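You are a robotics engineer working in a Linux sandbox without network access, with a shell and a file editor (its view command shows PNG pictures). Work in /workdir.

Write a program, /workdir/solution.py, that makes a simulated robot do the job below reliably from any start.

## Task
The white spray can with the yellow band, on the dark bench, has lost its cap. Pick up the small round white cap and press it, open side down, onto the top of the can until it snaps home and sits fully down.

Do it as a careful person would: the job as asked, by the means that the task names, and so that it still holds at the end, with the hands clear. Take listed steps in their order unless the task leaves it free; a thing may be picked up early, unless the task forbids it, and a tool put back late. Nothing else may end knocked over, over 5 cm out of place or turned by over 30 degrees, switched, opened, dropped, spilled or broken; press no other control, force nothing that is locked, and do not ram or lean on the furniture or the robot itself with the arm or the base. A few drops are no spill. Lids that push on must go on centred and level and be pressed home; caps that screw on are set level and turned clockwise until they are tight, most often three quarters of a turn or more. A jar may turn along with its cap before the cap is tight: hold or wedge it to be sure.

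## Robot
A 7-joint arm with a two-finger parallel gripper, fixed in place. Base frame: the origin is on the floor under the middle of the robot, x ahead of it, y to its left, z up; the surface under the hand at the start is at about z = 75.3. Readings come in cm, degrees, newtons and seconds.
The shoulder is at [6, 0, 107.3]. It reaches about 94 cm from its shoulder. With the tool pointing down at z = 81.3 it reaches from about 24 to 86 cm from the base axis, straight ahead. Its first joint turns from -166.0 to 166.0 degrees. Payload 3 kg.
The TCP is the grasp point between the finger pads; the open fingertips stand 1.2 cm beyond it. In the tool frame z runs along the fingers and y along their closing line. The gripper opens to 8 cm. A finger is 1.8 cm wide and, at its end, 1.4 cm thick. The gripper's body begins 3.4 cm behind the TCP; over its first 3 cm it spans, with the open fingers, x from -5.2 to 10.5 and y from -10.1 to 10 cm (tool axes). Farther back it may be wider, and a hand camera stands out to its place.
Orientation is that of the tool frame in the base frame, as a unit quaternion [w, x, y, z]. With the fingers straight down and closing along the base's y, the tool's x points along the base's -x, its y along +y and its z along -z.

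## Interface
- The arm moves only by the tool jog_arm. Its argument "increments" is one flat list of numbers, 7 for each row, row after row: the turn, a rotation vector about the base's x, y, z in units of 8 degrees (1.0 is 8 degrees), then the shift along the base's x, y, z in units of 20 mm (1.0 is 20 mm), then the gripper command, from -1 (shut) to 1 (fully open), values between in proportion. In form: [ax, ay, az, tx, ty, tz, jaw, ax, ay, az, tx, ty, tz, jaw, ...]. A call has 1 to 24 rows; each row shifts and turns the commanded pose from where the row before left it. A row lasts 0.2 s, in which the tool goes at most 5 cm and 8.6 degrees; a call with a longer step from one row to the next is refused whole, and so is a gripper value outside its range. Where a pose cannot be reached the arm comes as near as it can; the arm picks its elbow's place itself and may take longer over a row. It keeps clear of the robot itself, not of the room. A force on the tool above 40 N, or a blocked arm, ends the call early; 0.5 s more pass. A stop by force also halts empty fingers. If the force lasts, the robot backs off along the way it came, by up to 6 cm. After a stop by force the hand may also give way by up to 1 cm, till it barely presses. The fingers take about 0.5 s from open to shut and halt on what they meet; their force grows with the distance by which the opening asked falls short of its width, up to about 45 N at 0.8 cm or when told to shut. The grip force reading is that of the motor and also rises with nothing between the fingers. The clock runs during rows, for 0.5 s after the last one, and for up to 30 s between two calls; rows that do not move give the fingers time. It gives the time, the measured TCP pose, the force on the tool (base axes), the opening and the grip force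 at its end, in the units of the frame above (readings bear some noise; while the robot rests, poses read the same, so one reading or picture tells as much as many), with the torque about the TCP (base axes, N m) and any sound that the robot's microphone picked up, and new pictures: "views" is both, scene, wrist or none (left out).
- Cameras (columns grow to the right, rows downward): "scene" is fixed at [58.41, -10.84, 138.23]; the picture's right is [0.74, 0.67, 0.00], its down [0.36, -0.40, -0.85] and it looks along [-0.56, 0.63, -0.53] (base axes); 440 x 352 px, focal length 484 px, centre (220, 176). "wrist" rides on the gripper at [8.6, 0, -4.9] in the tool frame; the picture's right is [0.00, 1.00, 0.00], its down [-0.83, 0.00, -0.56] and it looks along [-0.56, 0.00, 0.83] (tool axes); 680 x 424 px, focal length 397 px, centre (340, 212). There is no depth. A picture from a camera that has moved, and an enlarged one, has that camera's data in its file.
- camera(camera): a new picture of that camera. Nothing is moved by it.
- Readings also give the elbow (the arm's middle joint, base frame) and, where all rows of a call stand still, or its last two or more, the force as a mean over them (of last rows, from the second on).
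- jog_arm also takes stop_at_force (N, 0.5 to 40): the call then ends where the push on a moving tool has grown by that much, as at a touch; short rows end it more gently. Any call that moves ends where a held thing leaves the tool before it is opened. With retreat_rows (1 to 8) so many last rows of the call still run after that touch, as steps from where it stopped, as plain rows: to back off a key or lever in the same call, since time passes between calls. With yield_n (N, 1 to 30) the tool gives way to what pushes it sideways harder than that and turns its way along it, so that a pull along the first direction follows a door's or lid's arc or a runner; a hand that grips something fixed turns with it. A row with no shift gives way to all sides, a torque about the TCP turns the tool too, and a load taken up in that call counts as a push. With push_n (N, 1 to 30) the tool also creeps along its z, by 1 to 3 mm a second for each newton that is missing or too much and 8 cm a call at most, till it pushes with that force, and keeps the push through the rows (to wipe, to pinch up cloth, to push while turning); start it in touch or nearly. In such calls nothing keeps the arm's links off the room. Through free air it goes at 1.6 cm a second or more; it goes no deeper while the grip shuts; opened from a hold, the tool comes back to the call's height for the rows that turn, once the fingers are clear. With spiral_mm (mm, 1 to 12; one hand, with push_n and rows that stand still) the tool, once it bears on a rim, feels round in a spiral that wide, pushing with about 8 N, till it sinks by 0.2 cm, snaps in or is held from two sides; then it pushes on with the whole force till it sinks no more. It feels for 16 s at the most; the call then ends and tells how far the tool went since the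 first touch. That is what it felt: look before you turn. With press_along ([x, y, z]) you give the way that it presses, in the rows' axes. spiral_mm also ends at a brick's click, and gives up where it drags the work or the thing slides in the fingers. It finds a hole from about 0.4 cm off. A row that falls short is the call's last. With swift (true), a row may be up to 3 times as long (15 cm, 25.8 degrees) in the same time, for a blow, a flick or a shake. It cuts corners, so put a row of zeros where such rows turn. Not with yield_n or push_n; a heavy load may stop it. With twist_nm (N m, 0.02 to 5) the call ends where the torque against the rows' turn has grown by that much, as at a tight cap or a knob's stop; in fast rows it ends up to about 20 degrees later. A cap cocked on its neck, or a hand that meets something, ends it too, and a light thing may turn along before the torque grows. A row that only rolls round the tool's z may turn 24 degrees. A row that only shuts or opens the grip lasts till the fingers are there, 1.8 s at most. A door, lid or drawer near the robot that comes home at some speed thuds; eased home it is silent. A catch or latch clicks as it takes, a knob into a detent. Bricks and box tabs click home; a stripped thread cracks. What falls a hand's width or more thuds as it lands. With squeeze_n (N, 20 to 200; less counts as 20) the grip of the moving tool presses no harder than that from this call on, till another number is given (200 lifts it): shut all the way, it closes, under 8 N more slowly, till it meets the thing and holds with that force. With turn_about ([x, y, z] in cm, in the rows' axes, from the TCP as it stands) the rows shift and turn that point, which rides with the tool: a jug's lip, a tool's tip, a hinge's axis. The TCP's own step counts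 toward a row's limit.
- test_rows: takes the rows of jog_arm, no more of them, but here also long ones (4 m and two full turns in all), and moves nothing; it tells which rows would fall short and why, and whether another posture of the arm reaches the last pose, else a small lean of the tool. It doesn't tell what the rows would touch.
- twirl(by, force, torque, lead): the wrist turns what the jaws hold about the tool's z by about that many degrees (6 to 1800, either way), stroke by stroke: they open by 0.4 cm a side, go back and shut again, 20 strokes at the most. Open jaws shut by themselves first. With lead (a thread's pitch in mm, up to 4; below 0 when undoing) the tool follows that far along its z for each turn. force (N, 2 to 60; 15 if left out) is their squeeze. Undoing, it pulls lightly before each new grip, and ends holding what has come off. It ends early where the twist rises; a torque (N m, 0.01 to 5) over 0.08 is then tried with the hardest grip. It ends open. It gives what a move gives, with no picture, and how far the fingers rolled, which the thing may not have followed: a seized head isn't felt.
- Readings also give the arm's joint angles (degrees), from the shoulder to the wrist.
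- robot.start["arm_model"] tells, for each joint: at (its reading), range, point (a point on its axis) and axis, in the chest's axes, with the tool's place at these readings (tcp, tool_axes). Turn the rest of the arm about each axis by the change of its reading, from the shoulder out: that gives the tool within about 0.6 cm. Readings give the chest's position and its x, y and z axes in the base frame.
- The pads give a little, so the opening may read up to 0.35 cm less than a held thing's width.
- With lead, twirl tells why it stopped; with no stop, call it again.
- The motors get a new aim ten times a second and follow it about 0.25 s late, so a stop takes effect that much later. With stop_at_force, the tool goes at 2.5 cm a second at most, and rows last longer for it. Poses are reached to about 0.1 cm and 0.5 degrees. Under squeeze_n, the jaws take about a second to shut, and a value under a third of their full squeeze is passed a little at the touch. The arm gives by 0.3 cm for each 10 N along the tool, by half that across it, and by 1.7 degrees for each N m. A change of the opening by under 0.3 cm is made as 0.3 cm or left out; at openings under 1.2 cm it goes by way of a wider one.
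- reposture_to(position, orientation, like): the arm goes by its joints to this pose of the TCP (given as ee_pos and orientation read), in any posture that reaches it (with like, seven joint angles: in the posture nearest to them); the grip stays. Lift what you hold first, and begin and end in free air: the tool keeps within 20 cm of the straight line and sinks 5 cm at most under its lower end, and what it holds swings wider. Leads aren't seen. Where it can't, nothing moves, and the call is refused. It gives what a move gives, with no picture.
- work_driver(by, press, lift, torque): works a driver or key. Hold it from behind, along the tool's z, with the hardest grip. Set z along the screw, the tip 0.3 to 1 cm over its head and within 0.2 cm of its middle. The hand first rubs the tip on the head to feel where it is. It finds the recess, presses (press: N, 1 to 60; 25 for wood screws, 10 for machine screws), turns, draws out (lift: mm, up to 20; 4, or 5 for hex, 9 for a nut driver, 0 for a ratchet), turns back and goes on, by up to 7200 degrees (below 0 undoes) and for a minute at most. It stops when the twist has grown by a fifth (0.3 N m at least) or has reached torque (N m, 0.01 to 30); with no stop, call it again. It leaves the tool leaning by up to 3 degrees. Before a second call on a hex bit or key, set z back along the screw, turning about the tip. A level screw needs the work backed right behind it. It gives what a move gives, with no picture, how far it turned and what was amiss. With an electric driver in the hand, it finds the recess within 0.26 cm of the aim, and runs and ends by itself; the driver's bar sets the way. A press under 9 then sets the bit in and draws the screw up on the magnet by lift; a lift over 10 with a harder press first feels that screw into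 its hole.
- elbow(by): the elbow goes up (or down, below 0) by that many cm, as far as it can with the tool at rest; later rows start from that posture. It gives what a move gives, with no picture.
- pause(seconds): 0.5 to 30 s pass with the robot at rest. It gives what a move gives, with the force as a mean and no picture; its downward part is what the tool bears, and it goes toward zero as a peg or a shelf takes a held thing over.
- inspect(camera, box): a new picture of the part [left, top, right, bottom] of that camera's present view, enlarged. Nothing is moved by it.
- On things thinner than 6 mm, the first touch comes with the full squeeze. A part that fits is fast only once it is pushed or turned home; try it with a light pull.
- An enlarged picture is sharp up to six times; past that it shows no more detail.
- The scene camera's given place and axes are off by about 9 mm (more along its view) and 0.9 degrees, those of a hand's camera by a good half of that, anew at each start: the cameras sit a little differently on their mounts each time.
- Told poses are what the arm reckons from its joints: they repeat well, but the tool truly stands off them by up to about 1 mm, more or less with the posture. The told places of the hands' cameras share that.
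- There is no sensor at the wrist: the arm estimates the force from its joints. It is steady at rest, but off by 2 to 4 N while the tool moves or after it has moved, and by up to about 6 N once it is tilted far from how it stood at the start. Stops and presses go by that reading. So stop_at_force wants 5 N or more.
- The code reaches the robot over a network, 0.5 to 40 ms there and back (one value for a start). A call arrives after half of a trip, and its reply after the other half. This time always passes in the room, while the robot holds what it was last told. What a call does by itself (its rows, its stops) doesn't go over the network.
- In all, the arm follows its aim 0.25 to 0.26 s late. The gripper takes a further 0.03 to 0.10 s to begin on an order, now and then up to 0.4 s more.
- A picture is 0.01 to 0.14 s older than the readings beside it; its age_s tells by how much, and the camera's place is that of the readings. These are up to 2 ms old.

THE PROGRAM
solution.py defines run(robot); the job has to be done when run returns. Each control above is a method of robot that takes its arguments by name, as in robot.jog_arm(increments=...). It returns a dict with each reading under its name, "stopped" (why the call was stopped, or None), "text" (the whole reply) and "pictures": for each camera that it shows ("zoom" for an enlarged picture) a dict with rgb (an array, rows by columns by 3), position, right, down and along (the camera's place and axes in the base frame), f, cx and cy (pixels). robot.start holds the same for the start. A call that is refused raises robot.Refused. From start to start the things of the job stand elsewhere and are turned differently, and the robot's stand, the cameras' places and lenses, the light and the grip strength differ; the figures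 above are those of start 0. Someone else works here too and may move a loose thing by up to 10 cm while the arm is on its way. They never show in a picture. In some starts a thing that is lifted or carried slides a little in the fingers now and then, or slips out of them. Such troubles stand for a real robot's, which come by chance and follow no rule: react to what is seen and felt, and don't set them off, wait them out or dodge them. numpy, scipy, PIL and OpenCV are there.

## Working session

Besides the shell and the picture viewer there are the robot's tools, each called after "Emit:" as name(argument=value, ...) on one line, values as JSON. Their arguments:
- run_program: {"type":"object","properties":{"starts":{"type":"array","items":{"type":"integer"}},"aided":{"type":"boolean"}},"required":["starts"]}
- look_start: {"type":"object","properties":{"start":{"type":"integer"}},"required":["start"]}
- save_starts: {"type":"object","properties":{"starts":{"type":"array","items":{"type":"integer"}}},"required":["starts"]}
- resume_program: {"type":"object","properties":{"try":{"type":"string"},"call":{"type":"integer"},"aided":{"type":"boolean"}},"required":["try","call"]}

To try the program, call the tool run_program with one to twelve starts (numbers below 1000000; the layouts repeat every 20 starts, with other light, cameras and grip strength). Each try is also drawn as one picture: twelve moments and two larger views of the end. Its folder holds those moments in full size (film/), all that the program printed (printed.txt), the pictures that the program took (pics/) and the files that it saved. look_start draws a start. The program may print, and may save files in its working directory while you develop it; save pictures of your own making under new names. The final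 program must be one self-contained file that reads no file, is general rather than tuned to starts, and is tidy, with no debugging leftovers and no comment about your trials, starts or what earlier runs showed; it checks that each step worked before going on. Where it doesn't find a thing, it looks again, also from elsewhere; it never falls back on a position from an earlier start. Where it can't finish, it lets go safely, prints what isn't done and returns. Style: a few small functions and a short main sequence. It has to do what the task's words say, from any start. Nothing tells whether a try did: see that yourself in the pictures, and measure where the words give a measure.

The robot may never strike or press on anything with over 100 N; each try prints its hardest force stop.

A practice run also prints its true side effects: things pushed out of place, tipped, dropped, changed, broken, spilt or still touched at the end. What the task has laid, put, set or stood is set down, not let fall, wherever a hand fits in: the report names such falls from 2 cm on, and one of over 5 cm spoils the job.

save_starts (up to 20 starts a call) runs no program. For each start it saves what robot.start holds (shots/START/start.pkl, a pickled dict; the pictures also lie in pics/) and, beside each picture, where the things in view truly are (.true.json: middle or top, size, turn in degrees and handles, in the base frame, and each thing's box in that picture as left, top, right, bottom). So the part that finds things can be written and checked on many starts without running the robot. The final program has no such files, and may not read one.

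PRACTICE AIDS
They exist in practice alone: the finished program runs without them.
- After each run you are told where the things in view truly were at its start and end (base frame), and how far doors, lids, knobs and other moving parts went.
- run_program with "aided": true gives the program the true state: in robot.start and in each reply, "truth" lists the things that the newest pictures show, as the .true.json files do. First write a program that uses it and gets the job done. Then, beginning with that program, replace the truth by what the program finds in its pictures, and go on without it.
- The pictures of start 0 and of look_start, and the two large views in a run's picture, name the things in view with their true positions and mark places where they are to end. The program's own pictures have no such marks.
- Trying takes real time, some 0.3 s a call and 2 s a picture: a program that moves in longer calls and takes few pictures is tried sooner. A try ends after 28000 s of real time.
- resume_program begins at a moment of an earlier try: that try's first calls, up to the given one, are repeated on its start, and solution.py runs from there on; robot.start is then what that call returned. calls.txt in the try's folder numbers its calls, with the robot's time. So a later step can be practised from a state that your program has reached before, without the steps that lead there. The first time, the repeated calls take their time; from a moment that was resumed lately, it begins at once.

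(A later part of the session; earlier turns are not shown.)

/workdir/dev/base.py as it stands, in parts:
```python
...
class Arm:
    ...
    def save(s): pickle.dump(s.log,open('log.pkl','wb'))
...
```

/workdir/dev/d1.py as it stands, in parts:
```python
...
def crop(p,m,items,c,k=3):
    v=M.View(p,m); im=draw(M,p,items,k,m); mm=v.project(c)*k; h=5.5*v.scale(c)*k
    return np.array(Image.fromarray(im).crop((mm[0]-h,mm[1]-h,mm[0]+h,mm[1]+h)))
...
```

View /tmp/m.png

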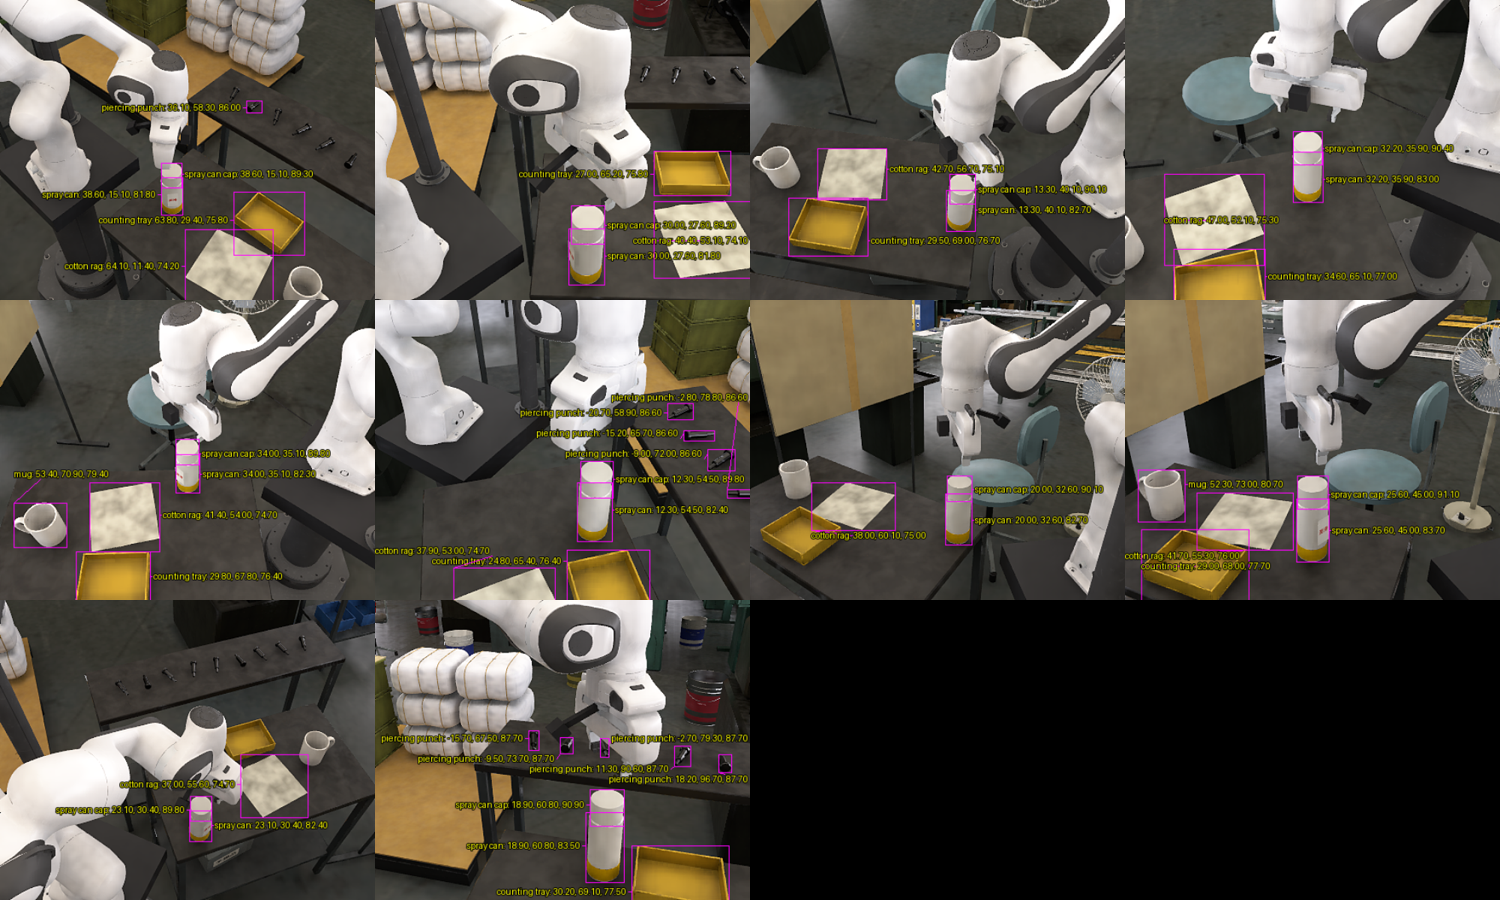

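Emit:
run_program(starts=[4000,4001,4002,4003,4004,4005,4006,4007,4008,4009])

```text
start 4000: the program ran to its end; ended at 50 s after 43 calls; force stops 0; side effects: none; picture: runs/044_start4000/film.png
truly, at the start (base frame, cm): spray can middle [23.3, 34.7, 82.6], turned 58.0 degrees; cotton rag middle [39.6, 55.7, 74.9], its own corners [[42.6, 43.4, 74.9], [51.8, 58.6, 74.9], [36.6, 67.7, 74.9], [27.5, 52.8, 74.9]], 100% lying open
truly, at the end (base frame, cm): spray can middle [23.3, 34.7, 82.6], turned 58.0 degrees; spray can cap middle [23.3, 34.7, 90.0], turned 48.0 degrees; cotton rag middle [39.6, 55.7, 74.9], its own corners [[42.6, 43.4, 74.9], [51.8, 58.6, 74.9], [36.6, 67.7, 74.9], [27.5, 52.8, 74.9]], 100% lying open; counting tray middle [26.1, 67.6, 76.6], turned 48.0 degrees
Done: the cap has snapped home and sits fully down on the can.

start 4001: the program ran to its end; ended at 49 s after 42 calls; force stops 0; side effects: none; picture: runs/044_start4001/film.png
truly, at the start (base frame, cm): spray can middle [6.2, 53.9, 82.3], turned -105.0 degrees; cotton rag middle [33.2, 58.3, 74.7], its own corners [[36.5, 46.2, 74.7], [45.4, 61.5, 74.7], [30.0, 70.3, 74.7], [21.2, 55.2, 74.7]], 100% lying open; spray can cap middle [19.6, 70.0, 76.8], turned 50.0 degrees; counting tray middle [19.6, 70.0, 76.3], turned 50.0 degrees; mug middle [42.4, 76.8, 79.3], turned 50.0 degrees
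truly, at the end (base frame, cm): spray can middle [6.2, 53.9, 82.3], turned -105.0 degrees; spray can cap middle [6.2, 53.9, 89.7], turned 50.0 degrees; counting tray middle [19.6, 70.0, 76.3], turned 50.0 degrees; piercing punch middle [-14.5, 75.0, 86.5], turned 49.0 degrees; piercing punch middle [-8.7, 82.1, 86.5], turned 9.0 degrees; cotton rag middle [33.2, 58.3, 74.7], its own corners [[36.5, 46.2, 74.7], [45.4, 61.5, 74.7], [30.0, 70.3, 74.7], [21.2, 55.2, 74.7]], 100% lying open
Done: the cap has snapped home and sits fully down on the can.

start 4002: the program ran to its end; ended at 48 s after 40 calls; force stops 0; side effects: none; picture: runs/044_start4002/film.png
truly, at the start (base frame, cm): spray can middle [19.6, 33.3, 82.4], turned -139.0 degrees; piercing punch middle [-17.3, 57.2, 86.6], turned 40.0 degrees; piercing punch middle [-11.7, 63.9, 86.6], turned -159.0 degrees; piercing punch middle [-5.3, 70.0, 86.6], turned 45.0 degrees; piercing punch middle [1.0, 76.7, 86.6], turned 4.0 degrees
truly, at the end (base frame, cm): spray can middle [19.6, 33.3, 82.4], turned -139.0 degrees; spray can cap middle [19.6, 33.3, 89.8], turned 45.0 degrees; cotton rag middle [41.1, 49.8, 74.8], its own corners [[43.4, 37.4, 74.8], [53.5, 52.1, 74.8], [38.7, 62.0, 74.8], [28.9, 47.6, 74.8]], 100% lying open; counting tray middle [28.3, 62.5, 76.4], turned 45.0 degrees
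Done: the cap has snapped home and sits fully down on the can.

start 4003: the program ran to its end; ended at 91 s after 54 calls; force stops 0; side effects: none; picture: runs/044_start4003/film.png
truly, at the start (base frame, cm): spray can middle [16.2, 53.1, 82.2], turned 42.0 degrees; piercing punch middle [-17.0, 65.9, 86.4], turned 38.0 degrees; piercing punch middle [-11.1, 72.3, 86.4], turned -161.0 degrees; piercing punch middle [-4.5, 78.2, 86.4], turned 42.0 degrees
truly, at the end (base frame, cm): spray can middle [16.2, 53.1, 82.2], turned 42.0 degrees; spray can cap middle [16.2, 53.1, 89.7], turned 43.0 degrees; counting tray middle [28.8, 69.3, 76.3], turned 43.0 degrees; piercing punch middle [-11.1, 72.3, 86.4], turned -161.0 degrees; cotton rag middle [41.0, 56.1, 74.6], its own corners [[42.9, 43.6, 74.6], [53.5, 57.9, 74.6], [39.2, 68.4, 74.6], [28.8, 54.4, 74.6]], 100% lying open; piercing punch middle [-4.5, 78.2, 86.4], turned 42.0 degrees; piercing punch middle [2.1, 84.6, 86.4], turned 2.0 degrees; piercing punch middle [-17.0, 65.9, 86.4], turned 38.0 degrees; piercing punch middle [9.0, 90.0, 86.4], turned 3.0 degrees
Done: the cap has snapped home and sits fully down on the can.

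start 4004: the program ran to its end; ended at 68 s after 48 calls; force stops 0; side effects: none; picture: runs/044_start4004/film.png
truly, at the start (base frame, cm): spray can middle [25.1, 44.0, 82.1], turned 110.0 degrees; piercing punch middle [-15.8, 65.7, 86.3], turned 38.0 degrees; piercing punch middle [-9.9, 72.2, 86.3], turned -161.0 degrees; piercing punch middle [-3.3, 78.1, 86.3], turned 43.0 degrees
truly, at the end (base frame, cm): spray can middle [25.1, 44.0, 82.1], turned 110.0 degrees; spray can cap middle [25.1, 44.0, 89.5], turned 43.0 degrees; cotton rag middle [42.3, 56.3, 74.5], its own corners [[44.2, 43.8, 74.5], [54.8, 58.1, 74.5], [40.4, 68.6, 74.5], [30.1, 54.5, 74.5]], 100% lying open; counting tray middle [30.0, 69.4, 76.1], turned 43.0 degrees
Done: the cap has snapped home and sits fully down on the can.

start 4005: the program ran to its end; ended at 54 s after 42 calls; force stops 0; side effects: none; picture: runs/044_start4005/film.png
truly, at the start (base frame, cm): spray can middle [41.7, -5.8, 82.8], turned -75.0 degrees; cotton rag middle [62.9, 6.1, 75.1], its own corners [[55.7, -4.3, 75.1], [73.2, -1.1, 75.1], [69.8, 16.3, 75.1], [52.7, 13.1, 75.1]], 100% lying open
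truly, at the end (base frame, cm): spray can middle [41.7, -5.9, 82.8], turned -75.0 degrees; spray can cap middle [41.7, -5.9, 90.2], turned 0.0 degrees; cotton rag middle [62.9, 6.1, 75.1], its own corners [[55.7, -4.3, 75.1], [73.2, -1.1, 75.1], [69.8, 16.3, 75.1], [52.7, 13.1, 75.1]], 100% lying open; counting tray middle [62.8, 24.1, 76.8], turned 0.0 degrees
Done: the cap has snapped home and sits fully down on the can.

start 4006: the program ran to its end; ended at 51 s after 43 calls; force stops 0; side effects: none; picture: runs/044_start4006/film.png
truly, at the start (base frame, cm): spray can middle [38.7, 25.7, 82.2], turned 152.0 degrees; cotton rag middle [62.7, 14.8, 74.6], its own corners [[55.5, 4.4, 74.6], [73.0, 7.6, 74.6], [69.7, 25.0, 74.6], [52.5, 21.9, 74.6]], 100% lying open
truly, at the end (base frame, cm): spray can middle [38.7, 25.7, 82.2], turned 152.0 degrees; spray can cap middle [38.7, 25.7, 89.7], turned 0.0 degrees; counting tray middle [62.7, 32.8, 76.3], turned 0.0 degrees; cotton rag middle [62.7, 14.8, 74.6], its own corners [[55.5, 4.4, 74.6], [73.0, 7.6, 74.6], [69.7, 25.0, 74.6], [52.5, 21.9, 74.6]], 100% lying open; piercing punch middle [44.3, 61.9, 86.4], turned 0.0 degrees
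Done: the cap has snapped home and sits fully down on the can.

start 4007: the program ran to its end; ended at 51 s after 41 calls; force stops 0; side effects: none; picture: runs/044_start4007/film.png
truly, at the start (base frame, cm): spray can middle [3.1, 41.5, 82.8], turned 43.0 degrees; spray can cap middle [24.5, 68.7, 77.3], turned 45.0 degrees; cotton rag middle [37.2, 56.0, 75.1], its own corners [[39.5, 43.6, 75.1], [49.7, 58.2, 75.1], [35.0, 68.2, 75.1], [25.0, 53.8, 75.1]], 100% lying open; counting tray middle [24.5, 68.7, 76.8], turned 45.0 degrees
truly, at the end (base frame, cm): spray can middle [3.1, 41.5, 82.8], turned 43.0 degrees; spray can cap middle [3.1, 41.5, 90.2], turned 45.0 degrees; piercing punch middle [-21.1, 63.6, 87.0], turned 40.0 degrees; counting tray middle [24.5, 68.7, 76.8], turned 45.0 degrees; cotton rag middle [37.2, 56.0, 75.1], its own corners [[39.5, 43.6, 75.1], [49.7, 58.2, 75.1], [35.0, 68.2, 75.1], [25.0, 53.8, 75.1]], 100% lying open
Done: the cap has snapped home and sits fully down on the can.

start 4008: the program ran to its end; ended at 59 s after 45 calls; force stops 0; side effects: none; picture: runs/044_start4008/film.png
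truly, at the start (base frame, cm): spray can middle [50.9, 27.8, 83.2], turned -141.0 degrees; cotton rag middle [63.2, 5.6, 75.6], its own corners [[55.2, -4.1, 75.6], [72.9, -2.4, 75.6], [71.1, 15.3, 75.6], [53.7, 13.6, 75.6]], 100% lying open
truly, at the end (base frame, cm): spray can middle [50.9, 27.8, 83.2], turned -141.0 degrees; spray can cap middle [50.9, 27.8, 90.7], turned -5.0 degrees; counting tray middle [64.7, 23.6, 77.2], turned -5.0 degrees; piercing punch middle [48.9, 54.2, 87.4], turned -5.0 degrees; piercing punch middle [66.8, 52.1, 87.4], turned -45.0 degrees; cotton rag middle [63.2, 5.6, 75.6], its own corners [[55.2, -4.1, 75.6], [72.9, -2.4, 75.6], [71.1, 15.3, 75.6], [53.7, 13.6, 75.6]], 100% lying open; mug middle [83.6, 8.9, 80.2], turned -5.0 degrees
Done: the cap has snapped home and sits fully down on the can.

start 4009: the program ran to its end; ended at 68 s after 47 calls; force stops 0; side effects: none; picture: runs/044_start4009/film.png
truly, at the start (base frame, cm): spray can middle [14.3, 46.8, 82.6], turned -80.0 degrees
truly, at the end (base frame, cm): spray can middle [14.3, 46.8, 82.6], turned -80.0 degrees; spray can cap middle [14.3, 46.8, 90.0], turned 47.0 degrees; piercing punch middle [-11.3, 67.2, 86.8], turned -156.0 degrees; counting tray middle [28.7, 67.3, 76.6], turned 47.0 degrees; piercing punch middle [-5.2, 73.6, 86.8], turned 47.0 degrees; cotton rag middle [41.9, 55.1, 74.9], its own corners [[44.7, 42.8, 74.9], [54.2, 57.9, 74.9], [39.1, 67.2, 74.9], [29.8, 52.5, 74.9]], 100% lying open
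Done: the cap has snapped home and sits fully down on the can.
```

```bash
cd /workdir; cmp solution.py runs/044_start4009/solution.py && echo same; python3 -c "
from PIL import Image
im=Image.new('RGB',(375*4,300*3))
for i in range(10):
    f=Image.open(f'runs/044_start{4000+i}/film.png'); w,h=f.size
    im.paste(f.crop((70,h-400,570,h)).resize((375,300)),(375*(i%4),300*(i//4)))
im.save('/tmp/m.png')"
```

```text
same
```

View /tmp/m.png

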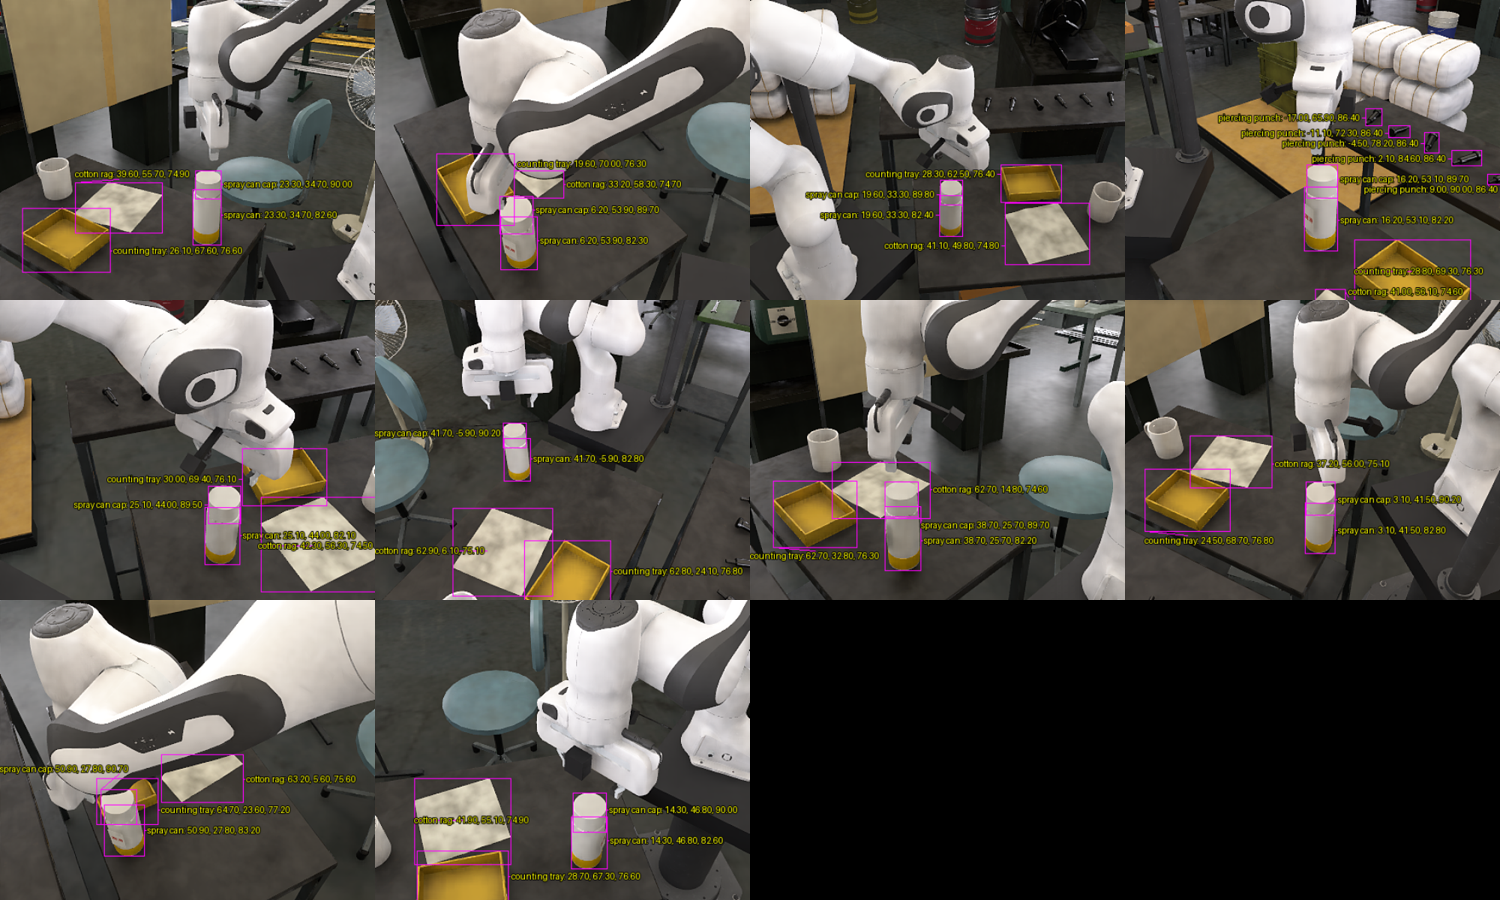

